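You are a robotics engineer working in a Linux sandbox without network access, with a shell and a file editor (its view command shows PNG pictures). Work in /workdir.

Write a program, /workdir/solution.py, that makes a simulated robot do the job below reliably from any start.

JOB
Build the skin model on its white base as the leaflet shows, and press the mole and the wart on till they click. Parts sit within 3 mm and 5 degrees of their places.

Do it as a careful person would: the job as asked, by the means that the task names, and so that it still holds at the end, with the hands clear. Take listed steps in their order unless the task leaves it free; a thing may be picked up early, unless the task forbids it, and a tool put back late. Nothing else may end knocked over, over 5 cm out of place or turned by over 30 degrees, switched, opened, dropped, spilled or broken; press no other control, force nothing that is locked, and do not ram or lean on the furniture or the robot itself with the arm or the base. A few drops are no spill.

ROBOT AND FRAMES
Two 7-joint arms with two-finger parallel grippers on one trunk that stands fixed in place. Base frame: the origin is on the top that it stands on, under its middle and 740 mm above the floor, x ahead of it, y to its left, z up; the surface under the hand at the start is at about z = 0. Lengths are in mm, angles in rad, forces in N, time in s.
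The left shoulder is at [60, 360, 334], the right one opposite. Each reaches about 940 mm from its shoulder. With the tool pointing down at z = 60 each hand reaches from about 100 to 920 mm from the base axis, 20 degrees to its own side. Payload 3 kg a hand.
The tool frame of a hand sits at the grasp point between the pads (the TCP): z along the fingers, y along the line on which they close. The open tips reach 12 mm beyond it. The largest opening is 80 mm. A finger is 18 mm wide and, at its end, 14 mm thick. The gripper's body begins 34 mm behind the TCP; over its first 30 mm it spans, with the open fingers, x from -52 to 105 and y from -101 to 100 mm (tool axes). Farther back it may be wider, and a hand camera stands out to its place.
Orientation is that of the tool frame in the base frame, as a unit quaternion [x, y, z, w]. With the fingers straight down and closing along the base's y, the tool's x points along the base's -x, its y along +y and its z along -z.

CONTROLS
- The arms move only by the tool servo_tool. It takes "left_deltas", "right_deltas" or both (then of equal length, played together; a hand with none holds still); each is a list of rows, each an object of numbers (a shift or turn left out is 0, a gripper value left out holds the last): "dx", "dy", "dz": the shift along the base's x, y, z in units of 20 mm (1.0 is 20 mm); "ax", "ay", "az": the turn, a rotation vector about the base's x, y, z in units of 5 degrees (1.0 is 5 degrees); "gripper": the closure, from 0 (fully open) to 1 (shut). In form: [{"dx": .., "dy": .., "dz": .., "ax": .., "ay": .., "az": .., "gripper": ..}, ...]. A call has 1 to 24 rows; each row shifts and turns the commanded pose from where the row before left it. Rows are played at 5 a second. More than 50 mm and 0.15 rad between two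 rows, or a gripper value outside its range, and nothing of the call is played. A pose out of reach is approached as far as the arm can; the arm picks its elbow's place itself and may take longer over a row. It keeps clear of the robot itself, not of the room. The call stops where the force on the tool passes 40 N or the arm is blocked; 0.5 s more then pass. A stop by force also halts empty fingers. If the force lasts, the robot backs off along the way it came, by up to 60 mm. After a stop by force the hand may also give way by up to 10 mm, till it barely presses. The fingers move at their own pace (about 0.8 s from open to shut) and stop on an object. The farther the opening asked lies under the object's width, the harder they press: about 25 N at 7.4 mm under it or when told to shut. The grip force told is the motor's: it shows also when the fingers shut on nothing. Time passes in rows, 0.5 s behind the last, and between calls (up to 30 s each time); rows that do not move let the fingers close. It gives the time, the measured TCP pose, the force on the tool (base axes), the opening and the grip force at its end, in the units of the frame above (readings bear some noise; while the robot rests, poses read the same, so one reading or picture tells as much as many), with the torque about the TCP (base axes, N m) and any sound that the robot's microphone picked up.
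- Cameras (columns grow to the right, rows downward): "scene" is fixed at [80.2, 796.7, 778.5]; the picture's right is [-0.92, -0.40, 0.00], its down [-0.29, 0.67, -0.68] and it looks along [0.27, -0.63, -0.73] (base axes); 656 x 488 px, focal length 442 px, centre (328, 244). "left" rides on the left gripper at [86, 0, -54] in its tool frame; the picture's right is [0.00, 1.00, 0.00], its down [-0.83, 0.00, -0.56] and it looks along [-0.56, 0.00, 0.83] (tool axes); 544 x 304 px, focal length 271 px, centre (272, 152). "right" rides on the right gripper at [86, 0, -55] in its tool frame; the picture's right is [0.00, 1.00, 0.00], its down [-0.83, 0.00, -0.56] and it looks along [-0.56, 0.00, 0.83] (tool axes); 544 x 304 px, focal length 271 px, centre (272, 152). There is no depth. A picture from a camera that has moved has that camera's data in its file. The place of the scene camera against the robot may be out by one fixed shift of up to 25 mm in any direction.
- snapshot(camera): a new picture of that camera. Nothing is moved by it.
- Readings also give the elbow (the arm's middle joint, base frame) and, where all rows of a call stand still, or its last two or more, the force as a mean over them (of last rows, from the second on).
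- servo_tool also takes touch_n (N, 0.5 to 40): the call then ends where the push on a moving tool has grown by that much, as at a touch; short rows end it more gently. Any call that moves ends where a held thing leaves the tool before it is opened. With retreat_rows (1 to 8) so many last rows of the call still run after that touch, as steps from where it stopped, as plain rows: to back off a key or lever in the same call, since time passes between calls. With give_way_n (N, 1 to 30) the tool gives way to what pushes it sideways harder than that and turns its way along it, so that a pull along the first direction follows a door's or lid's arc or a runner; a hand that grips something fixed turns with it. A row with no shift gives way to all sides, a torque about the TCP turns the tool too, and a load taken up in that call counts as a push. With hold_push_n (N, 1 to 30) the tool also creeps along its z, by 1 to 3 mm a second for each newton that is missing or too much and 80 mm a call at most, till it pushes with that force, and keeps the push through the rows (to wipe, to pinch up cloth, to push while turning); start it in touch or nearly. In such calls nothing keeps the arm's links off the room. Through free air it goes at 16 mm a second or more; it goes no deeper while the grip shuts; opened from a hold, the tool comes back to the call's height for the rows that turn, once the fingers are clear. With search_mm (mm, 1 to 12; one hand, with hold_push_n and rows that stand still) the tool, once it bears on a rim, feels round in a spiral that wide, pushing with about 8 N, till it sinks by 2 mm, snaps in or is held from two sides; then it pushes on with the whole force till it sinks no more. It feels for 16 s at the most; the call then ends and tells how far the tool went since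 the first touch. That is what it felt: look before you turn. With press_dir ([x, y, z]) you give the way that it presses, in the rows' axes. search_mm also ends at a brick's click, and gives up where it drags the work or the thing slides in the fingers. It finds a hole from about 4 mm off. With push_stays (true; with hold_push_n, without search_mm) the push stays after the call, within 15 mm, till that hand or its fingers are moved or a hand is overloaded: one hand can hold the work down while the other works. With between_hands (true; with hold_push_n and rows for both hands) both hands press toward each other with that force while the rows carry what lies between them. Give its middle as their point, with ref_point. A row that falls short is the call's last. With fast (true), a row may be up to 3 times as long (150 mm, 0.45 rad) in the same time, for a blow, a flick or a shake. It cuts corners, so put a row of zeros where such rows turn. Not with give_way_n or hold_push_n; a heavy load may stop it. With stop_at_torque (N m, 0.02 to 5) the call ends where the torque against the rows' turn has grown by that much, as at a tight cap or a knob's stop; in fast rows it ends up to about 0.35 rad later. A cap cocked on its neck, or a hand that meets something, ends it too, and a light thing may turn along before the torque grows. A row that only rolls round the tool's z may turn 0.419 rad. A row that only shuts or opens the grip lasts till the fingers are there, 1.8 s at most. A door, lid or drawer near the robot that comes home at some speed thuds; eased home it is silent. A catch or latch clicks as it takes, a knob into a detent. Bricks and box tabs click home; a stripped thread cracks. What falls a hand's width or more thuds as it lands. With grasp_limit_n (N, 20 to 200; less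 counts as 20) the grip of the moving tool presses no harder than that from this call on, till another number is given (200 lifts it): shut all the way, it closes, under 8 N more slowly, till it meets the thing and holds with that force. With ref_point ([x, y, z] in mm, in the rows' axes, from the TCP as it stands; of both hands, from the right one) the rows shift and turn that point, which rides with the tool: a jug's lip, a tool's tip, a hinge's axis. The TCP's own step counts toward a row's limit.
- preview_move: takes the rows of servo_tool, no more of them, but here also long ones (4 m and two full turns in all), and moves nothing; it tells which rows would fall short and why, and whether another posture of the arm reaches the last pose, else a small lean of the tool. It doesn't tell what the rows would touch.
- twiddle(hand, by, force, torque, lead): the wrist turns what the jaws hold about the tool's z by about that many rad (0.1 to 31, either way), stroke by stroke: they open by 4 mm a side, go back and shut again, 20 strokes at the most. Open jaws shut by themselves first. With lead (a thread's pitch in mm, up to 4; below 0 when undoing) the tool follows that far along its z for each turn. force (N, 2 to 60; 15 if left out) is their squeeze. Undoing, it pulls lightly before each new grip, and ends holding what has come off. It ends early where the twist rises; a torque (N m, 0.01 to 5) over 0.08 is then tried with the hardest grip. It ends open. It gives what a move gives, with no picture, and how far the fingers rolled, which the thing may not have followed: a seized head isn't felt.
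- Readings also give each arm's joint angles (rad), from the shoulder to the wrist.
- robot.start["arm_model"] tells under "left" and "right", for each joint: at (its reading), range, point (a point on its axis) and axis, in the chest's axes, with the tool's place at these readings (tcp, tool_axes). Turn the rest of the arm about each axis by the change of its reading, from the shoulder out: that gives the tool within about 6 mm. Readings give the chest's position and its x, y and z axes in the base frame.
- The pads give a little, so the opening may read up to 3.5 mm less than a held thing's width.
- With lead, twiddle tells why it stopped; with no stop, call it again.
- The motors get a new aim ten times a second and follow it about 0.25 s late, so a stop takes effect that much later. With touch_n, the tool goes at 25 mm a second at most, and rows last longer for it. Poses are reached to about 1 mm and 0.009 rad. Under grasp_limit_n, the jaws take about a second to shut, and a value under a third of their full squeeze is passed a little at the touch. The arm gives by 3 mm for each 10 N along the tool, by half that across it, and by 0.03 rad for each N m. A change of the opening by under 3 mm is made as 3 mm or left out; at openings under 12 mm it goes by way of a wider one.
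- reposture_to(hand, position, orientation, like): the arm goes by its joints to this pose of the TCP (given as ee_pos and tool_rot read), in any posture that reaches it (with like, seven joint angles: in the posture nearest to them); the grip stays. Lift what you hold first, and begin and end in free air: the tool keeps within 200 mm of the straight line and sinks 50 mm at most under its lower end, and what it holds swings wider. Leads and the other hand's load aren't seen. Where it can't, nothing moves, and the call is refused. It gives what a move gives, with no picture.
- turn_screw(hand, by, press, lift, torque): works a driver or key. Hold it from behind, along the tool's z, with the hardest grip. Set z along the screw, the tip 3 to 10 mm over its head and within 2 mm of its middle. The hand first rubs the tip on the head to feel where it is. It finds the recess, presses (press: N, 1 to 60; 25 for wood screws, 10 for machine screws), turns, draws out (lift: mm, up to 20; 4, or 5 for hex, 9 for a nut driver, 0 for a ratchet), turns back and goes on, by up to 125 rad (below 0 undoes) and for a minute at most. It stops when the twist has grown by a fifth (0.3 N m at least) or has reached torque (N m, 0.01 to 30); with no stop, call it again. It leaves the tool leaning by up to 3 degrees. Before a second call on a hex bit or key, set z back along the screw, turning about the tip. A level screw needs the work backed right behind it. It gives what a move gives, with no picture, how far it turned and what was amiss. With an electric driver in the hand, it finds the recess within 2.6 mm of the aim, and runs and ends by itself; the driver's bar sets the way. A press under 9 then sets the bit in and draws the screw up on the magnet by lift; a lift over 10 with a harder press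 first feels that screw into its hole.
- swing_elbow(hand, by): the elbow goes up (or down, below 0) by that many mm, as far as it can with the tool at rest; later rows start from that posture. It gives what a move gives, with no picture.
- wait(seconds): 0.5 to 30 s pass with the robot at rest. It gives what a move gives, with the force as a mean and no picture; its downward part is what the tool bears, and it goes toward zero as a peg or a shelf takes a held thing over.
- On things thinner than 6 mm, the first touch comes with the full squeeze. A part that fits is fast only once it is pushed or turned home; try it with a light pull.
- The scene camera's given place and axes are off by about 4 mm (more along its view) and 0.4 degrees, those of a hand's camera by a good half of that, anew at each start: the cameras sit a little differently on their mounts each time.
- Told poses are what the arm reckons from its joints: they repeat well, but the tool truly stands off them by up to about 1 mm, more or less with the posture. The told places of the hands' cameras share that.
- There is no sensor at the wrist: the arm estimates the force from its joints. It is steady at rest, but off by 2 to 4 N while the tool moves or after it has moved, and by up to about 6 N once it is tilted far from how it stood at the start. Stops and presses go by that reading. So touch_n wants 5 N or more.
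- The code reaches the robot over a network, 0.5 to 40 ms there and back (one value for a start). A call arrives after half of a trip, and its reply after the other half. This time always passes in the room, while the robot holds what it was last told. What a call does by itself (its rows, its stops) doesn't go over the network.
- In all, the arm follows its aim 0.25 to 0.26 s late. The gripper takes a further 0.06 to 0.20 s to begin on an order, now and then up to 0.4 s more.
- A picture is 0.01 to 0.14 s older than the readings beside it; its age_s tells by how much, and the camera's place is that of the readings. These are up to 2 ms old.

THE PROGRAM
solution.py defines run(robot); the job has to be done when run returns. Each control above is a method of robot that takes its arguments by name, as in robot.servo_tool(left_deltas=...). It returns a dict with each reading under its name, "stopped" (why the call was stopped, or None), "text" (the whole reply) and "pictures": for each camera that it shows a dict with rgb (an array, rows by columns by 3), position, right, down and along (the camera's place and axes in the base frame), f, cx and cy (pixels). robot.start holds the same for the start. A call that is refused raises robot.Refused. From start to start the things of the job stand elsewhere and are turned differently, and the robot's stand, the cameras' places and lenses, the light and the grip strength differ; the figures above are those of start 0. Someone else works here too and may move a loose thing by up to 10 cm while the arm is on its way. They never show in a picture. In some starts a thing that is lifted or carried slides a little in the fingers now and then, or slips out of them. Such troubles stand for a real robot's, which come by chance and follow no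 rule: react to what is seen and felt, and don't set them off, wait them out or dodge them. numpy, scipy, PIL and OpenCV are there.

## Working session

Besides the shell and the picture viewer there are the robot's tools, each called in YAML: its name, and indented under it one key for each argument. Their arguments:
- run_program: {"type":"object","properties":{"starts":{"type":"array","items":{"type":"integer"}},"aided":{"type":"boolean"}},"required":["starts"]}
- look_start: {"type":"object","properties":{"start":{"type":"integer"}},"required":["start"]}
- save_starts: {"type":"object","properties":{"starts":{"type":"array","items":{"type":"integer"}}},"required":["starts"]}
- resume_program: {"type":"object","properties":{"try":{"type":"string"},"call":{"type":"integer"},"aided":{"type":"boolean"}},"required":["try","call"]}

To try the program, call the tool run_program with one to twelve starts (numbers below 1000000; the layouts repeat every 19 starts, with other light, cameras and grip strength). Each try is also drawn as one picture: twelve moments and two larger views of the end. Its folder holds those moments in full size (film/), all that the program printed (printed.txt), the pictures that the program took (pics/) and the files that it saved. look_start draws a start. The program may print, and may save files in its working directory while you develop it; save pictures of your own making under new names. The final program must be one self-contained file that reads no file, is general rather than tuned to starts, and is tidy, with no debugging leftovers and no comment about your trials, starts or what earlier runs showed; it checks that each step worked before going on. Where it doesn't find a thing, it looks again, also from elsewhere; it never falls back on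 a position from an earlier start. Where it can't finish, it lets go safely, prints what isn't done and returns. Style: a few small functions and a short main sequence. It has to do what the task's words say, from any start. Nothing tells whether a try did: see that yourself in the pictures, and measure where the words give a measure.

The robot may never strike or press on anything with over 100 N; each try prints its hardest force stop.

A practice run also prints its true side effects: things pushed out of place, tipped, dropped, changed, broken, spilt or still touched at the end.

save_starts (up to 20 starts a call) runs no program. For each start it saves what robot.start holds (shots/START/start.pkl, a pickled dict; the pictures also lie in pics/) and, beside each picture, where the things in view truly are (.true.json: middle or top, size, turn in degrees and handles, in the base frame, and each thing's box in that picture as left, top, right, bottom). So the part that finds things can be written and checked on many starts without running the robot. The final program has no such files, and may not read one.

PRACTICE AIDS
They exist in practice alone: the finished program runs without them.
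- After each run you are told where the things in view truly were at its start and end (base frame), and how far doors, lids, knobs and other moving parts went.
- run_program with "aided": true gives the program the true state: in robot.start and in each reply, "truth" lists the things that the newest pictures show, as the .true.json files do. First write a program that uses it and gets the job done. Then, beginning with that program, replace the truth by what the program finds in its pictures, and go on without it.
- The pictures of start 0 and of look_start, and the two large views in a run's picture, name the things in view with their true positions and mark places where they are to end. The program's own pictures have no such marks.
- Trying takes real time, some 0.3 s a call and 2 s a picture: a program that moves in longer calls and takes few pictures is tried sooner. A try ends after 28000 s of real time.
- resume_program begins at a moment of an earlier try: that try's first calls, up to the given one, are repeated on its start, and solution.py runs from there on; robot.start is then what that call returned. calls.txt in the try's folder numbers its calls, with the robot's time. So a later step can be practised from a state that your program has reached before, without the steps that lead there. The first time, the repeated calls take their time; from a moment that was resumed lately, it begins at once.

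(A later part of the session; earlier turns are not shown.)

```bash
cd /workdir; cat src/c_arm.py src/d_move.py
```

```text
# ---------------------------------------------------------------- the arms

PALM = np.vstack([balls(12, (-10, 0, 10), np.linspace(-91, 91, 13), [-46]), balls(25, [0], np.linspace(-80, 80, 7), [-75]),
                  balls(12, (-40, -28), (-8, 8), (-56, -72)), balls(7, [44], [0], [-90]), balls(7, [56], [0], [-86]),
                  balls(7, [68], [0], [-79]), balls(20, [93], [0], [-68]), balls(50, [0], [0], (-135, -170, -205, -245))])
MAST = np.vstack([balls(50, [0], [0], (20, 55)), balls(17, (30, 47, 64), (-10, 10), [88]),
                  [(10 - 0.13 * z, 0, z, 32) for z in range(100, 900, 25)]])
STAND = np.vstack([balls(99, [0], [0], range(20, 150, 25)), balls(90, [0], [0], range(180, 340, 30)), balls(85, [-80], (-45, 45), [10])])


def hand_balls(gap):
    y = gap / 2 + 7
    return np.vstack([PALM, balls(7, (-3, 3), (-y, y), (5, -3, -11)), balls(11, [0], (-y - 5, y + 5), (-20, -30))])


def placed(poses, spheres):
    spheres = np.broadcast_to(spheres, (len(poses), *spheres.shape[-2:]))
    return np.concatenate([apply(poses, spheres[..., :3]), spheres[..., 3:]], 2)


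def gaps_between(first, second):
    """The least gap between two sets of balls, for each of a batch of postures."""
    a, b = first[..., :3], second[..., :3]
    square = (a * a).sum(-1)[..., :, None] + (b * b).sum(-1)[..., None, :] - 2 * a @ b.swapaxes(-1, -2)
    return (np.sqrt(np.maximum(square, 0)) - first[..., :, None, 3] - second[..., None, :, 3]).min((-1, -2))


class Chain:
    """The kinematics of one arm, for batches of postures."""

    def __init__(self, start, side):
        model, chest = start['arm_model'][side], np.array(start['chest position'])
        self.zero, (self.low, self.high) = np.array(model['at']), np.array(model['range']).T + [[0.06], [-0.06]]
        self.high[5] = 2.2  # beyond this the hand folds onto the forearm
        self.points, self.axes = model['point'] + chest, np.array(model['axis'])
        self.tool = frame(model['tcp'] + chest, Rotation.from_matrix(np.array(model['tool_axes']).T).as_rotvec(degrees=True))
        self.skews = np.cross(np.eye(3), self.axes[:, None] / norm(self.axes, axis=1)[:, None, None])
        self.stand = STAND + [*self.points[0, :2], 0, 0]

    def forward(self, q):
        """The tool poses, and a point and the direction of each joint's axis."""
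        pose = np.tile(np.eye(4), (len(q), 1, 1))
        points, axes = np.zeros((2, len(q), 7, 3))
        for i, (skew, angle) in enumerate(zip(self.skews, (q - self.zero).T[..., None, None])):
            turn = pose[:, :3, :3]
            points[:, i], axes[:, i] = turn @ self.points[i] + pose[:, :3, 3], turn @ self.axes[i]
            pose[:, :3, :3] = turn @ (np.eye(3) + np.sin(angle) * skew + (1 - np.cos(angle)) * skew @ skew)
            pose[:, :3, 3] = points[:, i] - pose[:, :3, :3] @ self.points[i]
        return pose @ self.tool, points, axes

    def inverse(self, targets, q, rounds=25):
        """The postures near q that bring the tool to the targets, and whether they do."""
        for _ in range(rounds):
            tool, points, axes = self.forward(q)
            error = np.c_[(targets - tool)[:, :3, 3] / 300, np.cross(tool[:, :3, :3], targets[:, :3, :3], axis=1).sum(2) / 2]
            rates = np.concatenate([np.cross(axes, tool[:, None, :3, 3] - points) / 300, axes], 2)
            for _ in range(2):  # the second time without the joints that push against their ends
                step = (rates @ np.linalg.solve(rates.swapaxes(1, 2) @ rates + 1e-3 * np.eye(6), error[..., None]))[..., 0]
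                rates[(q >= self.high) & (step > 0) | (q <= self.low) & (step < 0)] = 0
            q = np.clip(q + step / np.maximum(1, np.abs(step).max(1, keepdims=True) / 0.4), self.low, self.high)
        return q, (norm(error, axis=1) < 0.003) & (np.einsum('nij,nij->n', tool[:, :3, :3], targets[:, :3, :3]) > 2.9)

    def seeds(self, targets, swings):
        """Rough postures for the targets, with the elbow swung sideways."""
        x, y = (targets[:, :2, 3] - self.points[0, :2]).T
        q = np.tile([0, 0.3, 0, 2.3, 0, 0.6, 0], (len(targets), 1))
        q[:, 0], q[:, 2] = np.arctan2(y, x) * self.axes[0, 2] - swings, swings
        tool, _, axes = self.forward(q)
        roll = np.arctan2((np.cross(tool[:, :3, 1], targets[:, :3, 1]) * axes[:, 6]).sum(1), (tool * targets)[:, :3, 1].sum(1))
        middle = (self.low[6] + self.high[6]) / 2
        q[:, 6] = (roll - middle + np.pi) % (2 * np.pi) - np.pi + middle
        return np.clip(q, self.low, self.high)

    def body(self, q, hand):
        """Balls round the shoulder, the upper arm with the forearm, and the wrist with the hand."""
        tool, points, axes = self.forward(q)

        def along(start, way, steps, radius):
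            centres = start[:, None] + way[:, None] * np.array(steps)[:, None]
            return np.concatenate([centres, np.full((*centres.shape[:2], 1), radius)], 2)
        shoulder, upper, elbow, wrist = points[:, 1:5].swapaxes(0, 1)
        links = [along(shoulder, upper - shoulder, (0.4, 0.7, 1), 70), along(elbow, axes[:, 3], (-45, 0, 45), 68),
                 along(elbow, wrist - elbow, (0.2, 0.4, 0.6, 0.8), 78)]
        return (along(shoulder, axes[:, 1], (-60, 0, 60), 84), np.concatenate(links, 1),
                np.concatenate([along(wrist, axes[:, 5], (-85, -45, 0, 45), 55), placed(tool, hand)], 1))


class Arm(Chain):
    """One arm: plans ways that keep clear of all that is known, and moves along them."""

    SWINGS = (0, 0.7, -0.7, 1.3, -1.3)

    def __init__(self, cell, side):
        super().__init__(cell.robot.start, side)
        self.cell, self.side = cell, side
        self.load = self.hold = None  # the thing in the fingers, and its pose in the tool frame
        self.lens = inv(self.pose) @ camera_pose(cell.now['pictures'][side])
        self.mount = UPRIGHT  # how the camera sits off its told pose
        self.outward = np.sign(self.points[0, 1])
        aside = aimed(self.points[0] * [1, 1, 0] + [220, 270 * self.outward, 400], 50 * self.outward)[None]
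        self.parked = self.inverse(aside, self.seeds(aside, 0))[0][0]

    def reading(self, name):
        return np.array(self.cell.now[f'{self.side}_{name}'])

    @property
    def joints(self):
        return self.reading('joint angles')

    @property
    def pose(self):
        return frame(self.reading('ee_pos'), Rotation.from_quat(self.reading('tool_rot')).as_rotvec(degrees=True))

    @property
    def other(self):
        return next(arm for arm in self.cell.arms if arm is not self)

    def outline(self):
        hand = hand_balls(self.reading('finger_gap'))
        if self.load:
            hand = np.vstack([hand, np.pad(apply(self.hold, self.load.hull), ((0, 0), (0, 1)))])
        return hand

    def room(self, q, hand, other_q, elsewhere={}):
        """The clearance of each posture, with the other arm at other_q."""
        shoulder, links, wrist = self.body(q, hand)
        fixed = np.concatenate(self.other.body(other_q[None], hand_balls(80)[::6] + [0, 0, 0, 25]), 1)[0]
        moving = np.concatenate([links, wrist], 1)
        return np.min([gaps_between(wrist, self.stand), gaps_between(wrist, shoulder), gaps_between(moving, np.vstack([self.other.stand, fixed])),
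                       self.cell.room(moving, elsewhere),
                       (wrist[..., 2] - wrist[..., 3]).min(1) - self.cell.floor], 0)

    def reach(self, lane, hands, elsewhere={}, need=1.5):
        """For each way through the poses of lane, the best posture at its last pose and its cost; inf where none is clear."""
        count = len(lane[0])
        which, hands = np.arange(count), np.broadcast_to(hands, (count, *hands.shape[-2:]))
        for poses in lane:
            which = which[self.cell.room(placed(poses[which], hands[which]), elsewhere) > need]
        q, which = np.tile(self.SWINGS, len(which)), np.repeat(which, len(self.SWINGS))
        q, cost = self.seeds(lane[0][which], q), np.zeros(len(which))
        for poses in lane:
            q, good = self.inverse(poses[which], q, 20 if poses is lane[0] else 6)
            q, which, cost = q[good], which[good], cost[good]
            room = self.room(q, hands[which], self.other.parked, elsewhere)
            strain = np.maximum(0, 0.25 - np.minimum(q - self.low, self.high - q)).sum(1)
            cost = np.maximum(cost, 6 / np.clip(room, 1.5, 30) + 5 * strain + 0.5 * np.abs(q[:, 2]) + 0.3 * np.abs(q[:, 4]))
            q, which, cost = q[room > need], which[room > need], cost[room > need]
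        cost = cost + 0.1 * np.abs(q - self.joints).sum(1)
        best, costs, order = np.zeros((count, 7)), np.full(count, np.inf), np.argsort(-cost)
        best[which[order]], costs[which[order]] = q[order], cost[order]
        return best, costs

    def route(self, goal):
        """Postures from here to the goal, with a clear straight line in joint space from each to the next."""
        hand, ends = self.outline(), np.array([self.joints, goal])
        slack = self.room(ends, hand, self.other.joints) - 2

        def clear(q):
            return self.room(q, hand, self.other.joints) > np.minimum(20, (slack + 80 * norm(q[:, None] - ends, axis=2)).min(1))
        line = np.linspace(*ends, 5)
        lifted = [self.inverse(raised(self.forward(line)[0], by), line, 8)[0] for by in (50, 120, 220)]
        scatter = np.clip(self.cell.random.normal(np.repeat(lifted[1], 10, 0), 0.45), self.low, self.high)
        nodes = np.vstack([*lifted, scatter])
        nodes = np.vstack([ends, nodes[clear(nodes)]])
        lengths, checked = norm((nodes[:, None] - nodes) * [3, 3, 2, 2, 1, 1, 0.5], axis=2) + 0.3, set()
        for _ in range(300):
            before, path = dijkstra(lengths, indices=1, return_predecessors=True)[1], [0]
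            while path[-1] not in (1, -9999):
                path.append(before[path[-1]])
            if path[-1] != 1:
                break
            for a, b in zip(path, path[1:]):
                steps = 2 + int(norm((nodes[a] - nodes[b]) * [3, 3, 2, 2, 1, 1, 0.5]) / 0.07)
                if (a, b) not in checked and not clear(np.linspace(nodes[a], nodes[b], steps)).all():
                    lengths[a, b] = lengths[b, a] = 0
                    break
                checked.add((a, b))
            else:
                return nodes[path]
        raise Trouble(f'no clear way for the {self.side} arm')

    def travel(self, goal):
        if goal is not self.parked:
            self.other.park()
        way = self.route(goal)
        for start, end in zip(way, way[1:]):
            stops = np.linspace(start, end, 2 + int(np.abs(end - start)[:6].max() / 0.7))
            for here, there in zip(stops, stops[1:]):
                self.swing(here, there)

    def swing(self, start, end):
        """Goes by the joints, or along the same tool poses where the robot refuses that."""
        poses = self.forward(np.linspace(start, end, 24))[0]
        try:
            self.check(self.cell.call('reposture_to', hand=self.side, position=poses[-1, :3, 3].tolist(), like=end.tolist(),
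                                 orientation=Rotation.from_matrix(poses[-1, :3, :3]).as_quat().tolist()))
        except self.cell.robot.Refused:
            print('    (refused)')
            for pose in poses[[5, 11, 17, 23]]:
                self.go(pose, 25)

    def check(self, reply):
        if reply['stopped']:
            raise Trouble(f"the {self.side} arm stopped: {reply['stopped']}")

    def servo(self, rows, **options):
        return self.cell.call('servo_tool', **{f'{self.side}_deltas': rows}, **options)

    def shift(self, by, turn=(0, 0, 0), pace=12, **options):
        """Moves in a straight line, by pace mm a row. Returns the last reply."""
        count = 1 + int(max(norm(by) / pace, norm(turn) / 4))
        row = dict(zip(('dx', 'dy', 'dz', 'ax', 'ay', 'az'), (np.r_[np.divide(by, 20), np.divide(turn, 5)] / count).tolist()))
        for done in range(0, count, 24):
            reply = self.servo([row] * min(24, count - done), **options)
            if reply['stopped']:
                break
        return reply

    def go(self, target, pace=12):
        self.check(self.shift(*change(self.pose, target), pace))
        if norm(change(self.pose, target)[0]) > 6:
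            raise Trouble(f'the {self.side} arm falls short')

    def fingers(self, gap):
        return self.servo([{'gripper': float(np.clip(1 - gap / 80, 0, 1))}])

    def look(self):
        return View(self, self.cell.call('snapshot', camera=self.side)['pictures'][self.side])

    def park(self):
        if np.abs(self.parked - self.joints).max() > 0.15:
            self.travel(self.parked)


class Cell:
    """The robot, its latest readings and all that is known of the table."""

    def __init__(self, robot):
        self.robot, self.now = robot, dict(robot.start)
        self.arms = [Arm(self, 'left'), Arm(self, 'right')]
        self.parts = the_parts()
        self.things = {thing.name: thing for thing in self.parts + the_fixtures()}
        self.floor = 0
        self.random = np.random.default_rng(0)

    def room(self, spheres, elsewhere={}):
        """How far each batch of balls is from the table and all on it. elsewhere gives other poses for things, or None."""
        gaps = [(spheres[..., 2] - spheres[..., 3]).min(1), gaps_between(spheres, MAST)]
        for thing in self.things.values():
            pose = elsewhere.get(thing, thing.pose)
            for at, half in thing.solids if pose is not None else ():
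                outside = np.maximum(np.abs(apply(inv(pose @ at), spheres[..., :3])) - half, 0)
                gaps.append((np.sqrt(np.einsum('nki,nki->nk', outside, outside)) - spheres[..., 3]).min(1))
        return np.min(gaps, 0)

    def boxes(self, but=None):
        return [(thing.pose @ at, half) for thing in self.things.values() if thing.pose is not None and thing is not but for at, half in thing.solids]

    def call(self, control, **arguments):
        reply = getattr(self.robot, control)(**arguments)
        self.now.update(reply)
        return reply


def lane(poses, rise, back=55):
    """The tool poses on the way out from a grip: straight up, then back along the fingers."""
    return [poses, raised(poses, rise / 2), raised(poses, rise), raised(poses, rise) @ frame(-back * Z)]


def opening(width):
    return min(80, width + 18)


def grip_costs(arm, thing, pose, rise, spread):
    """For each grip of a thing that stands at pose: the posture from which the hand goes in, and its cost."""
    tools = np.array([pose @ grip.pose for grip in thing.grips])
    hands = np.array([hand_balls(grip.width + spread) for grip in thing.grips])
    postures, costs = arm.reach(lane(tools, rise), hands, {thing: pose})
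    return postures, costs + [grip.cost / 2 for grip in thing.grips]
```

```bash
cd /workdir; cat src/e_see.py src/g_find.py
```

```text
# ---------------------------------------------------------------- seeing

# log(red / green), log(blue / green) and log brightness, each less the table's
COLOURS = [('table', 0, 0, -0.1), ('white', 0.17, -0.15, 0.1), ('beige', 0.23, -0.28, 0.1), ('black', 0.13, -0.1, -1.1),
           ('brown', 0.32, -0.16, -0.9), ('brown', 0.52, -0.36, -1.2), ('yellow', 0.36, -0.95, -0.1), ('yellow', 0.3, -0.62, 0.05),
           ('orange', 0.52, -0.52, -0.2), ('pink', 0.56, -0.06, 0), ('pink', 0.68, -0.1, -0.7), ('purple', 0.42, 0.26, -0.35),
           ('teal', -0.5, -0.09, -0.4), ('red', 1.15, -0.16, -0.6), ('blue', -0.07, 0.4, -0.5)]
ON_TABLE = (40, 40, 0, 0, 0, 30)  # how far a pose may be off: along x, y and z, and about them


def name_colours(image):
    """The name of each pixel's colour. The coolest of the widespread colours is the table's."""
    red, green, blue = np.log(cv2.GaussianBlur(image, (0, 0), 0.7) + 3).transpose(2, 0, 1)
    tints = np.dstack([red - green, blue - green, (red + green + blue) / 3])
    table = np.median(tints[np.abs(red - blue - np.percentile(red - blue, 12)) < 0.02], 0)
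    for _ in range(2):
        table = np.median(tints[norm((tints - table)[..., :2], axis=2) < 0.08], 0)
    known = np.float32([colour[1:] for colour in COLOURS]) * (1, 1, 0.2)
    return np.array([colour[0] for colour in COLOURS])[((known ** 2).sum(1) - 2 * ((tints - table) * (1, 1, 0.2)) @ known.T).argmin(2)]


def hidden(eye, points, boxes):
    """Which points lie behind one of the boxes, seen from the eye."""
    poses, halves = inv([at for at, _ in boxes]), np.array([half - 0.6 for _, half in boxes])[:, None]
    start = apply(poses, eye[None])
    ends = (np.array([-halves, halves]) - start) / (apply(poses, points) - start + 1e-9)
    return (np.maximum(ends.min(0).max(2), 0) < np.minimum(ends.max(0).min(2), 1)).any(0)


class View:
    """A picture from a hand's camera."""

    def __init__(self, arm, picture):
        self.arm, self.told = arm, camera_pose(picture)
        self.focal, self.centre = picture['f'], np.array([picture['cx'], picture['cy']]) - 0.5
        self.image = cv2.GaussianBlur(np.float32(picture['rgb']), (0, 0), 0.7)
        self.colours, self.masks = name_colours(self.image), {}
        half, tools = arm.reading('finger_gap') / 2, (arm.pose, arm.pose @ frame(turn=180 * Z))
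        self.fingers = [solid((-12, half + inner, top), (12, half + outer, tip), tool)
                        for inner, outer, top, tip in ((-0.6, 17, -14, 14), (5, 34, -50, -2)) for tool in tools]

    @property
    def pose(self):
        return self.told @ self.arm.mount

    def mask(self, colours):
        if colours not in self.masks:
            self.masks[colours] = cv2.GaussianBlur(np.float32(np.isin(self.colours, colours.split())), (0, 0), 0.7)
        return self.masks[colours]

    def pixels(self, points):
        local = apply(inv(self.pose), points)
        return self.centre + self.focal * local[..., :2] / np.maximum(local[..., 2:], 1)

    def at_height(self, pixel, height):
        ray = self.pose[:3, :3] @ np.r_[pixel - self.centre, self.focal]
        return self.pose[:3, 3] + ray * (height - self.pose[2, 3]) / min(ray[2], -1)

    def shows(self, points, thing=None):
        """Which points are in the picture, with no finger and no other thing before them."""
        shown = (np.abs(self.pixels(points) - self.centre) < self.centre - 3).all(1)
        shown[shown] = ~hidden(self.pose[:3, 3], points[shown], self.fingers + self.arm.cell.boxes(but=thing))
        return shown

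    def outline(self, thing, pose, edges, rim_only=False):
        """The edge samples that should show: their points, and steps of one pixel that lead outward across them."""
        points, along, *faces = moved(pose, edges).swapaxes(0, 1)
        sight = unit(self.pose[:3, 3] - points)
        least, most = np.sort((faces * sight).sum(2), 0)
        smooth, across = ~along.any(1), np.cross(along, sight)
        sharp = (norm(across, axis=1) > 0.3) & ((least * most < 0) | (least > 0.15) & (not rim_only))
        across = np.where(smooth[:, None], faces[0], unit(across) * np.copysign(1, (across * sum(faces)).sum(1, keepdims=True)))
        keep = sharp | smooth & (np.abs(least) < 0.1) & (np.abs(edges[:, 2]).max(1) < 1)
        keep[keep] = self.shows(points[keep], thing)
        points, across = points[keep], across[keep]
        return points, across / norm(self.pixels(points + across) - self.pixels(points), axis=1, keepdims=True)

    def profiles(self, image, points, steps, offsets):
        """The image's values along the steps, at these offsets from the points."""
        pixels = np.float32(self.pixels(points[:, None] + steps[:, None] * np.array(offsets)[:, None]))
        values = cv2.remap(image, pixels, None, cv2.INTER_LINEAR, borderMode=cv2.BORDER_REPLICATE) if len(points) else pixels[..., 0]
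        return np.atleast_3d(values)

    def measure(self, points, steps, reach, colours=None):
        """By how many steps each edge lies off, and how clear it is. With colours, the edge is where those end."""
        offsets = np.arange(-reach - 1, reach + 1.1, 0.5)
        values = self.profiles(self.mask(colours) if colours else self.image, points, steps, offsets)
        drop, offsets = values[:, :-4] - values[:, 4:], offsets[2:-2]
        strength = np.maximum(drop[..., 0], 0) * 2 if colours else norm(drop, axis=2) / 25
        best = (strength * np.exp(-(offsets / reach) ** 2)).argmax(1)
        peak = strength ** 4 * (np.abs(offsets - offsets[best, None]) < 1.6) + 1e-12
        return peak @ offsets / peak.sum(1), np.minimum(strength[np.arange(len(best)), best], 1)


def camera_pose(picture):
    turn = Rotation.from_matrix(np.transpose([picture['right'], picture['down'], picture['along']]))
    return frame(picture['position'], turn.as_rotvec(degrees=True))


def rates(axes, points, steps):
    """By how many steps the points move as the axes shift by a mm or turn by a degree."""
    arms, steps = apply(inv(axes), points), steps @ axes[:3, :3] / (steps ** 2).sum(1, keepdims=True)
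    return np.c_[steps, np.radians(np.cross(arms, steps))]


def fit(views, thing, pose, reaches, by_colour=False, freedom=ON_TABLE, axes=None, mount=(0,) * 6):
    """Moves a pose, along and about the axes, till the thing's edges lie on the pictures'. With mount, the camera's seat moves too."""
    axes, scale, total = frame(pose[:3, 3]) if axes is None else axes, np.r_[freedom, mount], np.zeros(12)
    edges = thing.shape if by_colour or thing.marks is None else np.vstack([thing.shape, thing.marks])
    for reach in reaches:
        rows = []
        for view in views:
            points, steps = view.outline(thing, pose, edges, by_colour)
            offsets, clear = view.measure(points, steps, reach, by_colour and thing.colours)
            rows.append(np.c_[rates(axes, points, steps), -rates(view.pose, points, steps), offsets, clear ** 2 * 100 / (len(points) + 50)])
        rows, step = np.vstack(rows), np.zeros(12)
        slopes, offsets = rows[:, :12] * scale, rows[:, 12]
        for tolerance in np.array([1, 0.5, 0.25, 0.15]) * reach:
            weighted = slopes.T * rows[:, 13] / (1 + ((offsets - slopes @ step) / tolerance) ** 2)
            step = np.linalg.solve(weighted @ slopes + np.eye(12), weighted @ offsets - total)
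        total += step
        shift, turn, camera_shift, camera_turn = (step * scale).reshape(4, 3)
        pose = axes @ frame(shift, turn) @ inv(axes) @ pose
        views[0].arm.mount = views[0].arm.mount @ frame(camera_shift, camera_turn)
    return pose


def likeness(views, thing, pose):
    """The share of the thing's outline at which its colour ends, less where little has that colour within; and how much of it the views show."""
    rims, fill, seen = [], [], 0
    for view in views:
        points, steps = view.outline(thing, pose, thing.shape, True)
        own, table = (view.profiles(view.mask(colours), points, steps, (-2.5, -1, 1.5, 3))[..., 0] for colours in (thing.colours, 'table'))
        rims.append((own[:, :2].max(1) - own[:, 2:].min(1) > 0.4) | (table[:, 2:].max(1) - table[:, :2].min(1) > 0.6))
        points, along, normals, _ = moved(pose, thing.shape).swapaxes(0, 1)
        points = points[~along.any(1) & ((unit(view.pose[:3, 3] - points) * normals).sum(1) > 0.4)]
        shown = view.shows(points, thing)
        fill.append(view.profiles(view.mask(thing.colours), points[shown], 0 * points[shown], [0]).ravel())
        seen += shown.sum() / max(1, len(shown))
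    rims, fill = np.concatenate(rims), np.concatenate(fill)
    return (rims.mean() * min(1, fill.mean() / 0.6), seen) if len(rims) and len(fill) else (0, 0)


def marked(views, thing, pose):
    """How much speaks for the thing's marks being where this pose puts them."""
    return sum((view.measure(*view.outline(thing, pose, thing.marks), 1.5)[1] - 0.6).sum() for view in views)


def right_way_round(views, thing, pose):
    turned = pose @ frame(turn=180 * Z)
    return turned if thing.marks is not None and marked(views, thing, turned) > marked(views, thing, pose) + 1 else pose


# ---------------------------------------------------------------- finding things

def viewpoints(arm, point, distance, thing=None):
    """Postures from which the camera has the point in sight, with their costs and headings."""
    headings, tilts, extra = grid(np.arange(0, 360, 30) + arm.cell.random.uniform(0, 30), (-15, 0, 20), (0, 70)).T
    tools = np.array([aimed(point, heading, tilt) @ frame(-arm.lens[:3, 3] - (distance + more) * arm.lens[:3, 2])
                      for heading, tilt, more in zip(headings, tilts, extra)])
    postures, costs = arm.reach([tools], arm.outline(), need=12)
    return postures, costs + extra / 35 + np.abs(tilts - 10) / 30 + 6 * hidden(point, (tools @ arm.lens)[:, :3, 3], arm.cell.boxes(but=thing)), headings


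def look_round(arms, point, distance, count, thing=None):
    """Views of the point from several sides, by the arm that gets there best."""
    options = {arm: viewpoints(arm, point, distance, thing) for arm in arms}
    arm = min(arms, key=lambda arm: np.minimum(np.sort(options[arm][1])[:6], 20).sum())
    (postures, costs, headings), views = options[arm], []
    while len(views) < count and costs.min() < np.inf:
        best = costs.argmin()
        arm.travel(postures[best])
        views.append(arm.look())
        nearness = np.cos(np.radians(headings - headings[best]))
        costs += np.where(nearness > 0, 4, 1) * nearness ** 2
        costs[best] = np.inf
    return views


def middle(thing, pose):
    return apply(pose, thing.shape[:, 0]).mean(0)


def on_patches(view, thing):
    """Poses that put the thing on a patch of its colour and of about its size."""
    mask = cv2.morphologyEx(np.uint8(view.mask(thing.colours) > 0.5), cv2.MORPH_OPEN, np.ones((3, 3)))
    _, _, stats, centres = cv2.connectedComponentsWithStats(mask)
    for stance, (area, centre) in product(thing.stances, zip(stats[1:, 4], centres[1:])):
        inner = middle(thing, stance)
        point = view.at_height(centre, inner[2])
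        full = cv2.contourArea(cv2.convexHull(np.float32(view.pixels(apply(stance, thing.shape[::5, 0]) - inner + point))))
        if max(25, 0.25 * full) < area < 2 * full and -50 < point[0] < 800 and abs(point[1]) < 900 and view.shows(point[None], thing)[0]:
            yield from (frame(point, yaw * Z) @ frame(-inner) @ stance for yaw in thing.yaws)


def guesses(cell, views, thing):
    if thing.name == 'leaflet':
        return [frame((x, y, 0), -90 * Z) for x, y in grid((560, 630, 700), range(-400, 401, 100))]
    rest = cell.things['rest'].pose
    seats = [] if rest is None else [rest @ seat @ frame(turn=yaw * Z) for seat in thing.seats for yaw in thing.yaws]
    return seats + [pose for view in views for pose in on_patches(view, thing)]


def find(cell, views, thing):
    """The pose in which the views show the thing, or None."""
    scores, tried = {}, []
    others = [middle(other, other.pose) for other in cell.parts if other is not thing and other.pose is not None]
    for guess in guesses(cell, views, thing):
        if any(norm(guess[:3, 3] - old[:3, 3]) < 6 and np.abs(guess - old)[:3, :3].max() < 0.2 for old in tried):
            continue
        tried.append(guess)
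        near = [view for view in views if view.shows(apply(guess, thing.shape[::25, 0]), thing).mean() > 0.3]
        if near:
            pose = fit(near, thing, guess, (50, 25, 12, 6, 3) if thing.name == 'leaflet' else (10, 5, 3), True)
            if all(norm(middle(thing, pose) - other) > 15 for other in others):
                share, seen = likeness(near, thing, pose)
                scores[share * seen / (seen + 0.3)] = pose
    find.score=max(scores, default=0); find.all=scores
    return right_way_round(views, thing, scores[max(scores)]) if max(scores, default=0) > 0.5 else None


def calibrate(views, base):
    """Finds how the camera sits on the hand, and where that hand has the base."""
    pose = fit(views, base, base.pose, (12, 8, 5), True, mount=(3, 3, 3, 0.5, 0.5, 0.5))
    return fit(views, base, pose, (4, 3, 2, 2), freedom=(40, 40, 0.5, 0.1, 0.1, 30), mount=(3, 3, 3, 0.5, 0.5, 0.5))
```

```bash
cd /workdir; cat src/f_plan.py dev/e7.py dev/e10.py dev/truth.py dev/mk.sh
```

```text
# ---------------------------------------------------------------- choosing arms and grips

Way = namedtuple('Way', 'arm grip start target end final cost')  # start and end are the postures over the two ends


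def ways_home(arm, part, goal):
    """For each kind of grip, the cheapest grip of that kind at the goal: (cost, grip, posture)."""
    postures, costs = grip_costs(arm, part, raised(goal, part.drop), part.travel, 8)
    order = [i for i in np.argsort(-costs) if costs[i] < np.inf]
    return {part.grips[i].kind: (costs[i], part.grips[i], postures[i]) for i in order}


def ways_up(arm, part):
    postures, costs = grip_costs(arm, part, part.pose, part.lift, 18)
    return [(costs[i], part.grips[i], postures[i]) for i in np.argsort(costs) if costs[i] < np.inf]


def free_spots(cell, part):
    """Poses in which the part could stand on the table, clear of everything."""
    spots = np.array([frame((x, y, -part.hull[:, 2].min()), yaw * Z)
                      for x, y, yaw in grid(range(250, 551, 50), range(-450, 451, 50), range(0, 360, 45))])
    outline = np.c_[part.hull[::3, :2], np.full((len(part.hull[::3]), 2), (45, 40))]
    return spots[cell.room(placed(spots, outline), {part: None}) > 1]


def stage_costs(arm, part, spots, holds, spread):
    """For each spot, the best of these grips: (cost, index, posture)."""
    tools = (spots[:, None] @ np.array([grip.pose for _, grip, _ in holds])).reshape(-1, 4, 4)
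    hands = np.tile([hand_balls(grip.width + spread) for _, grip, _ in holds], (len(spots), 1, 1))
    postures, costs = arm.reach(lane(tools, part.lift), hands, {part: None})
    costs = costs.reshape(len(spots), -1) + [cost for cost, _, _ in holds]
    best = costs.argmin(1)
    return costs.min(1), best, postures.reshape(len(spots), -1, 7)[np.arange(len(spots)), best]


def relay(cell, part, ups, homes):
    """The best way to set the part down where one of the arms can take it on to its place."""
    spots = free_spots(cell, part)
    spots = spots[np.argsort(norm(spots[:, :2, 3] - (part.pose[:2, 3] + (400, 0)) / 2, axis=1) + cell.random.uniform(0, 300, len(spots)))[:100]]
    onward = np.full(len(spots), np.inf)
    for arm in (arm for arm in cell.arms if homes[arm]):
        onward = np.minimum(onward, stage_costs(arm, part, spots, sorted(homes[arm].values(), key=lambda home: home[0])[:4], 18)[0])
    for arm in (arm for arm in cell.arms if ups[arm]):
        costs, best, postures = stage_costs(arm, part, raised(spots, 1), ups[arm][:4], 12)
        i = np.argmin(costs + onward)
        _, grip, start = ups[arm][best[i]]
        yield Way(arm, grip, start, spots[i], postures[i], False, costs[i] + onward[i])


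def choose(cell, part, goal):
    """The best way to bring the part to its goal, or at least nearer to it."""
    ups, homes = {arm: ways_up(arm, part) for arm in cell.arms}, {arm: ways_home(arm, part, goal) for arm in cell.arms}
    ways = []
    for arm in cell.arms:
        for cost, grip, start in ups[arm]:
            if grip.kind in homes[arm]:
                more, twin, end = homes[arm][grip.kind]
                ways.append(Way(arm, grip, start, goal @ twin.pose @ inv(grip.pose), end, True, cost + more))
    if min([way.cost for way in ways], default=np.inf) > 9:
        ways += relay(cell, part, ups, homes)
    way = min(ways, key=lambda way: way.cost, default=None)
    if way is None or way.cost == np.inf:
        raise Trouble(f'no way to bring the {part.name} to its place')
    return way

import pickle,sys
LOG=[]
def snap(arm,tag):
    r=arm.cell.call('snapshot',camera=arm.side)
    LOG.append(dict(tag=tag,hand=arm.side,pic=r['pictures'][arm.side],pose=arm.pose,truth=r.get('truth'),gap=float(arm.reading('finger_gap')),hold=arm.hold,q=arm.joints))
    return r.get('truth') or []
def near_truth(part,truth,where):
    c=[t for t in truth if t['name'] in TN and part.name in TN[t['name']]]
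    return min(c,key=lambda t:norm(true_pose(t)[:3,3]-where[:3,3])) if c else None
def tell(part,truth,where,tag):
    t=near_truth(part,truth,where)
    if t is None: print('   ',tag,'not in view'); return
    d,w=change(where,true_pose(t)); print('   ',tag,'off',d,'yaw %.1f'%w[2],'tilt',t['tilt'],'z',t['foot_top_z'])
def settle(arm,target):
    for k in range(2):
        d,w=change(arm.pose,target)
        if norm(d[:2])<0.5 and norm(w)<0.4: break
        arm.shift(d,w)
    d,w=change(arm.pose,target); print('    settled after',k,d,w)
def sound(r): return [l for l in r['text'].split('\n') if not l.startswith(('t:','left_','right_','chest','stops so','stopped','left joints','right joints'))]
def lower(arm,depth,pace,touch=10):
    z0=arm.pose[2,3]; r=arm.shift(-depth*Z,pace=pace,touch_n=touch)
    print('    lower %.1f of %.1f'%(z0-arm.pose[2,3],depth),'F',arm.reading('force'),'gap',arm.reading('finger_gap'),(r['stopped'] or '')[:60],sound(r)); return r
def move(cell,part,way):
    arm=way.arm
    for o in cell.arms:
        if o is not arm: o.park()
    arm.fingers(opening(way.grip.width)); arm.travel(way.start)
    tr=snap(arm,part.name+' pick hover'); tell(part,tr,part.pose,'before')
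    t=near_truth(part,tr,part.pose)
    if t: part.pose=true_pose(t)
    contact=part.pose@way.grip.pose
    arm.go(raised(contact,part.lift)); tr=snap(arm,part.name+' over'); tell(part,tr,part.pose,'over')
    t=near_truth(part,tr,part.pose)
    if t is None or norm(change(true_pose(t),part.pose)[0])>3:
        arm.go(lane(contact,part.lift)[-1]); arm.go(raised(arm.pose,60)); t=near_truth(part,snap(arm,part.name+' moved'),part.pose); part.pose=true_pose(t); return False
    arm.go(raised(contact,8),pace=5); lower(arm,8,1.5)
    arm.fingers(0); arm.servo([{}]*2)
    print('    gap',arm.reading('finger_gap'),'of',way.grip.width,'grip',arm.reading('gripper_force'),'F',arm.reading('force'))
    arm.load,arm.hold=part,inv(arm.pose)@part.pose
    arm.hold[1,3]=(inv(way.grip.pose))[1,3]
    tell(part,snap(arm,part.name+' gripped'),part.pose,'gripped'); part.pose=None
    arm.go(raised(contact,part.lift),pace=4); arm.go(lane(contact,part.lift)[-1]); arm.servo([{}]*3)
    print('    lifted F',arm.reading('force'),arm.reading('torque'))
    tell(part,snap(arm,part.name+' lifted'),arm.pose@arm.hold,'lifted')
    arm.travel(way.end)
    tell(part,snap(arm,part.name+' put hover'),arm.pose@arm.hold,'carried')
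    drop,travel=(part.drop,part.travel) if way.final else (0,part.lift)
    tool=raised(way.target,drop)@inv(arm.hold)
    arm.go(raised(tool,travel)); settle(arm,raised(tool,travel)); snap(arm,part.name+' above')
    for k in range(8):
        left=arm.pose[2,3]-tool[2,3]
        if left<0.8: break
        if left>travel-12: r=lower(arm,min(left,15),1,12)
        elif left>8: r=lower(arm,left-4,2.5,14)
        else: r=lower(arm,left+(0 if drop else 1),0.5,12)
        if r['stopped'] and left-(arm.pose[2,3]-tool[2,3])<0.5: break
    if part.name in('mole','wart') and way.final:
        pushed=0
        for k in range(18):
            r=arm.shift(-1.0*Z,pace=0.5); pushed+=1; print('      press z %.1f'%(arm.pose[2,3]-tool[2,3]),arm.reading('force'),r['stopped'],sound(r))
            if sound(r) or arm.reading('force')[2]>34 or r['stopped']: break
        arm.shift(0.3*max(0,arm.reading('force')[2])*Z,pace=2)
    print('    short by %.1f'%(arm.pose[2,3]-tool[2,3]),change(tool,arm.pose)[0])
    tell(part,snap(arm,part.name+' down'),way.target,'down')
    r=arm.fingers(way.grip.width+8); print('   ',sound(r)); arm.load=arm.hold=None; part.pose=way.target
    arm.go(raised(tool,travel),pace=5); arm.go(lane(tool,travel)[-1])
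    tell(part,snap(arm,part.name+' placed'),way.target,'PLACED'); return way.final
def all_truth(cell):
    seen={}
    def add(tr):
        for t in tr: seen[(t['name'],tuple(t['centre']))]=t
    add(cell.robot.start['truth'])
    for arm in cell.arms:
        p=arm.pose[:3,3]; arm.go(aimed((min(p[0],440),p[1],max(p[2],310)),0),pace=30)
    cell.floor=280
    for arm in cell.arms: arm.park()
    add(cell.call('snapshot',camera='scene')['truth'])
    for arm in cell.arms:
        s=np.sign(arm.points[0,1])
        for at,h,tl in (((400,420*s,400),20*s,15),((400,120*s,400),-20*s,15)):
            t=aimed(at,h,tl)[None]; arm.travel(arm.inverse(t,arm.seeds(t,0))[0][0]); add(snap(arm,'survey'))
        arm.park()
    cell.floor=0; set_truth(cell,list(seen.values()))
def refind(cell,arm,part):
    if arm.load and arm.reading('finger_gap')>2: print('   still holding'); arm.fingers(60)
    arm.load=arm.hold=None; arm.servo([{}]*8)
    arm.shift(40*Z); tr=snap(arm,part.name+' trouble'); 
    for a in cell.arms: a.park()
    tr=tr+cell.call('snapshot',camera='scene')['truth']+snap(arm,'parked')
    for t in tr:
        if t['name'] in TN and part.name in TN[t['name']]: print('   NOW',{k:v for k,v in t.items() if k!='name'})
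    t=near_truth(part,tr,LAST[0]); part.pose=true_pose(t) if t and (t['tilt']<5 or part.name in('artery','vein')) else None
LAST=[None]
def run(robot):
    np.set_printoptions(suppress=True,precision=1,linewidth=200)
    cell=Cell(robot); all_truth(cell)
    try:
        for part in cell.parts:
            goal=cell.things['base'].pose@part.place
            for k in range(4):
                if part.pose is None: print('LOST',part.name); break
                try: way=choose(cell,part,goal)
                except Trouble as e: print('TROUBLE',e); break
                if 'hair' in part.name and not way.final: print('TROUBLE hair relay'); break
                print(part.name,way.arm.side,way.grip.pose[:3,3],way.grip.pose[:3,2],way.final,'t',cell.now['t'])
                try:
                    if move(cell,part,way): break
                except Trouble as e:
                    print('TROUBLE',e,'|',sound(cell.now),way.arm.pose[:3,3],way.arm.reading('finger_gap')); LAST[0]=way.arm.pose; refind(cell,way.arm,part)
        for arm in cell.arms: arm.park()
    finally: pickle.dump(LOG,open('log.pkl','wb'))
import pickle
LOG=[]; TAG=['']
def _look(arm):
    r=arm.cell.call('snapshot',camera=arm.side)
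    LOG.append(dict(tag=TAG[0],hand=arm.side,pic=r['pictures'][arm.side],pose=arm.pose,truth=r.get('truth'),gap=float(arm.reading('finger_gap')),hold=arm.hold,q=arm.joints))
Arm.look=_look
def run(robot):
    cell=Cell(robot)
    try:
        for arm in cell.arms:
            p=arm.pose[:3,3]; arm.go(aimed((min(p[0],440),p[1],max(p[2],310)),0),pace=30)
        cell.floor=280; TAG[0]='survey'
        for arm in cell.arms:
            s=np.sign(arm.points[0,1])
            for x,y in ((160,580),(560,520),(470,130),(200,130)):
                if not look_round([arm],np.array([x,y*s,0.]),470,1): print('none',arm.side,x,y)
        seen={}
        for t in robot.start['truth']+[t for l in LOG for t in l['truth']]: seen[(t['name'],tuple(t['centre']))]=t
        set_truth(cell,list(seen.values())); cell.floor=0; print('t',cell.now['t'],'unseen',[n for n,t in cell.things.items() if t.pose is None])
        base=cell.things['base']
        for arm in cell.arms[::-1]:
            TAG[0]='calib'; n=len(look_round([arm],base.pose[:3,3]+30*Z,260,5,base))
            if n<5: print('calib',arm.side,n)
        for p in sorted([p for p in cell.parts if p.pose is not None],key=lambda p:p.pose[1,3]<0):
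            TAG[0]='inspect '+p.name; arm=cell.arms[int(p.pose[1,3]<0)]
            n=len(look_round(cell.arms,apply(p.pose,p.hull).mean(0),150+0.6*np.ptp(p.hull,axis=0).max(),2,p))
            if n<2: print(p.name,arm.side,n)
        print('t',cell.now['t'])
    except Trouble as e: print('TROUBLE',TAG,e)
    finally: pickle.dump(LOG,open('log.pkl','wb'))
TN={'fat layer':['fat'],'dermis layer':['dermis'],'outer skin layer':['skin'],'hair follicle':['left follicle','right follicle'],'sweat gland':['gland'],'model artery':['artery'],'model vein':['vein'],'model hair':['left hair','right hair'],'model mole':['mole'],'model wart':['wart'],'skin model base':['base'],'model parts rest':['rest'],'leaflet':['leaflet'],'model wipes tub':['tub']}
def true_pose(t):
    n=TN[t['name']][0]; c=np.array(t['centre'],float); off=np.array([0,0,-t['size'][2]/2])
    if 'foll' in n or n=='gland': off[1]=1.5
    if 'hair' in n: off[0]=-6.5
    if n in('artery','vein'): off[2]=0
    T=frame(c,t['yaw']*Z)@frame(off)
    if abs(T[2,3])<0.8: T[2,3]=0
    return T
def set_truth(cell,truth):
    used={}
    for t in truth:
        if t['name'] not in TN: continue
        k=used.get(t['name'],0); used[t['name']]=k+1
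        if k<len(TN[t['name']]): cell.things[TN[t['name']][k]].pose=true_pose(t)
#!/bin/bash
# usage: mk.sh extra files...
cd /workdir; cat src/[a-x]_*.py "$@" > solution.py; python -m py_compile solution.py && rm -rf __pycache__
```

```bash
cd /workdir; cat dev/load.py dev/vis.py dev/t2.py dev/t3.py dev/m1.py dev/m2.py; ls runs/016_start14 runs/016_start14/film | head -40
```

```text
import sys,pickle,time,glob,os
sys.path.insert(0,'/workdir/dev')
for f in sorted(glob.glob('/workdir/src/[a-x]_*.py')): exec(compile(open(f).read(),f,'exec'))
np.set_printoptions(suppress=True,precision=2,linewidth=200)
from lay import things as laythings
exec(open('/workdir/dev/truth.py').read())
exec(open('/workdir/dev/load.py').read())
from PIL import Image
from mont import mont
class Fake:
    class Refused(Exception): pass
    def __init__(s,i): s.start=pickle.load(open(f'/workdir/shots/{i%19}/start.pkl','rb'))
def logview(cell,l):
    arm=cell.arms[l['hand']=='right']
    cell.now[arm.side+'_ee_pos']=l['pose'][:3,3]; cell.now[arm.side+'_tool_rot']=Rotation.from_matrix(l['pose'][:3,:3]).as_quat(); cell.now[arm.side+'_finger_gap']=l['gap']
    v=View(arm,l['pic']); v.log=l; return v
PAL=np.array([dict(table=(90,120,150),white=(255,255,255),beige=(220,190,120),brown=(110,50,20),black=(0,0,0),yellow=(255,230,0),orange=(255,120,0),pink=(255,140,170),purple=(160,0,200),teal=(0,200,170),red=(255,0,0),blue=(0,0,255))[c[0]] for c in COLOURS],np.uint8)
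def overlay(v,items,s=2,cls=False,gain=1.3):
    im=cv2.resize(PAL[(v.colours[...,None]==np.array([c[0] for c in COLOURS])).argmax(2)] if cls else np.clip(v.log['pic']['rgb']*gain,0,255).astype(np.uint8),None,fx=s,fy=s,interpolation=cv2.INTER_NEAREST if cls else cv2.INTER_CUBIC)
    for th,pose,*c in items:
        if pose is None or th.shape is None: continue
        P,S=v.outline(th,pose,th.shape if th.marks is None else np.vstack([th.shape,th.marks]))
        for u in (v.pixels(P)+.5)*s-.5: im[int(round(u[1])),int(round(u[0]))]=c[0] if c else (0,255,0)
    return Image.fromarray(im)
def loadrun(r):
    r=glob.glob(f'/workdir/runs/{r}')[0]; L=pickle.load(open(r+'/log.pkl','rb')); n=int(r.split('start')[-1]); cell=Cell(Fake(n))
    seen={}
    for t in [t for l in L for t in l['truth'] or []]+laythings(n%19): seen[(t['name'],tuple(t['centre']))]=t
    return cell,L,list(seen.values())
def err(th,pose,truth):
    c=[true_pose(t) for t in truth if t['name'] in TN and th.name in TN[t['name']]]
    if not c: return None
    T=min(c,key=lambda T:norm(T[:3,3]-pose[:3,3])); d,w=change(T,pose); y=w[2]
    if th.name in('artery','vein'): y=(np.degrees(np.arctan2(pose[1,1],pose[0,1])-np.arctan2(T[1,1],T[0,1]))+90)%180-90
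    if th.name in('mole','wart','tub'): y=0
    return np.r_[T[:3,:3].T@d if th.name not in('mole','wart') else d,y]
exec(open('/workdir/dev/vis.py').read())
def calib(cell,L,truth):
    T=cell.things; out=[]
    for arm in cell.arms:
        cv=[logview(cell,l) for l in L if l['tag']=='calib' and l['hand']==arm.side]
        if len(cv)>=3: p=calibrate(cv,T['base']); out+=cv
        else:
            for n in ('fat','skin','dermis'):
                cv=[logview(cell,l) for l in L if l['tag'].startswith('inspect') and l['hand']==arm.side or l['tag']=='survey' and l['hand']==arm.side]
                P=[true_pose(t) for t in truth if t['name'] in TN and n in TN[t['name']]][0]
                if sum(v.shows(P[None,:3,3]).sum() for v in cv)>4:
                    p=fit(cv,T[n],P,(10,6),True,(1,1,0,0,0,.5),mount=(3,3,3,.5,.5,.5)); fit(cv,T[n],p,(4,3,2),False,(1,1,0,0,0,.5),mount=(1,1,1,.2,.2,.2))
    return out
if __name__=='__main__':
  for r in sys.argv[1:]:
    cell,L,truth=loadrun(r); t0=time.time(); views=[logview(cell,l) for l in L if l['tag']=='survey']; s=''
    T=cell.things
    for th in [T['leaflet'],T['base'],None,T['tub'],T['rest']]+cell.parts:
        if th is None: views+=calib(cell,L,truth); continue
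        if th.name=='artery': views+=[logview(cell,l) for l in L if l['tag']=='inspect vein']
        th.pose=find(cell,views,th)
        if th.pose is None: s+=' [%s NONE %.2f]'%(th.name,find.score); continue
        e=err(th,th.pose,truth); far=[k for k,p in find.all.items() if norm(p[:3,3]-th.pose[:3,3])>30]
        if e is None or norm(e[:3])>6 or abs(e[3])>8 or find.score<0.62: s+=' [%s %s %.2f]'%(th.name,e if e is None else e.round(),find.score)
        if far and max(far)>0.4 and not th.name.startswith('left'): s+=' (%s rival %.2f/%.2f %s)'%(th.name,max(far),find.score,find.all[max(far)][:2,3].round())
    print(r,'%.0fs'%(time.time()-t0),s,flush=True)
exec(open('/workdir/dev/vis.py').read())
ims=[];lab=[]
for r,ii in (('016_start14',(5,6)),('016_start28',(2,3)),('016_start21',(3,5)),('016_start23',(7,5)),('016_start16',(0,6))):
    cell,L,truth=loadrun(r); set_truth(cell,truth)
    for i in ii:
        v=logview(cell,L[i]); ims+= [overlay(v,[(t,t.pose) for t in cell.things.values()],1),overlay(v,[],1,True)]; lab+=[f'{r} {i}','']
mont(ims,'/workdir/v/m.png',4,0.9,lab)
import sys,pickle
sys.path.insert(0,'/workdir/dev')
from mont import mont
from PIL import Image
runs=sys.argv[1].split(','); tag=sys.argv[2]; cols=int(sys.argv[3]) if len(sys.argv)>3 else 3
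ims=[];lab=[]
for r in runs:
    L=pickle.load(open(f'/workdir/runs/{r}/log.pkl','rb'))
    for i,l in enumerate(L):
        if any(t in l['tag'] for t in tag.split('|')): ims.append(Image.fromarray(l['pic']['rgb'])); lab.append(f"{r} {i} {l['tag']}")
n=int(sys.argv[4]) if len(sys.argv)>4 else 15
mont(ims[:n],'/workdir/v/m.png',cols,1.0,lab[:n]); print(len(ims))
import sys,pickle
sys.path.insert(0,'/workdir/dev')
from mont import mont
from PIL import Image
r=sys.argv[1]; parts=sys.argv[2].split(','); tags=sys.argv[3].split(',')
L=pickle.load(open(f'/workdir/runs/{r}/log.pkl','rb'))
ims=[];lab=[]
for p in parts:
    for t in tags:
        c=[(i,l) for i,l in enumerate(L) if l['tag']==p+' '+t]
        if c: ims.append(Image.fromarray(c[-1][1]['pic']['rgb'])); lab.append(f"{c[-1][0]} {p} {t}")
        else: ims.append(Image.new('RGB',(544,304))); lab.append('')
mont(ims,'/workdir/v/m.png',len(tags),1.0,lab)
runs/016_start14:
calls.txt
film
film.png
log.pkl
pics
printed.txt
solution.py

runs/016_start14/film:
00_0s.png
01_12s.png
02_25s.png
03_49s.png
04_62s.png
05_74s.png
06_86s.png
07_97s.png
08_111s.png
09_132s.png
10_148s.png
11_158s.png
```

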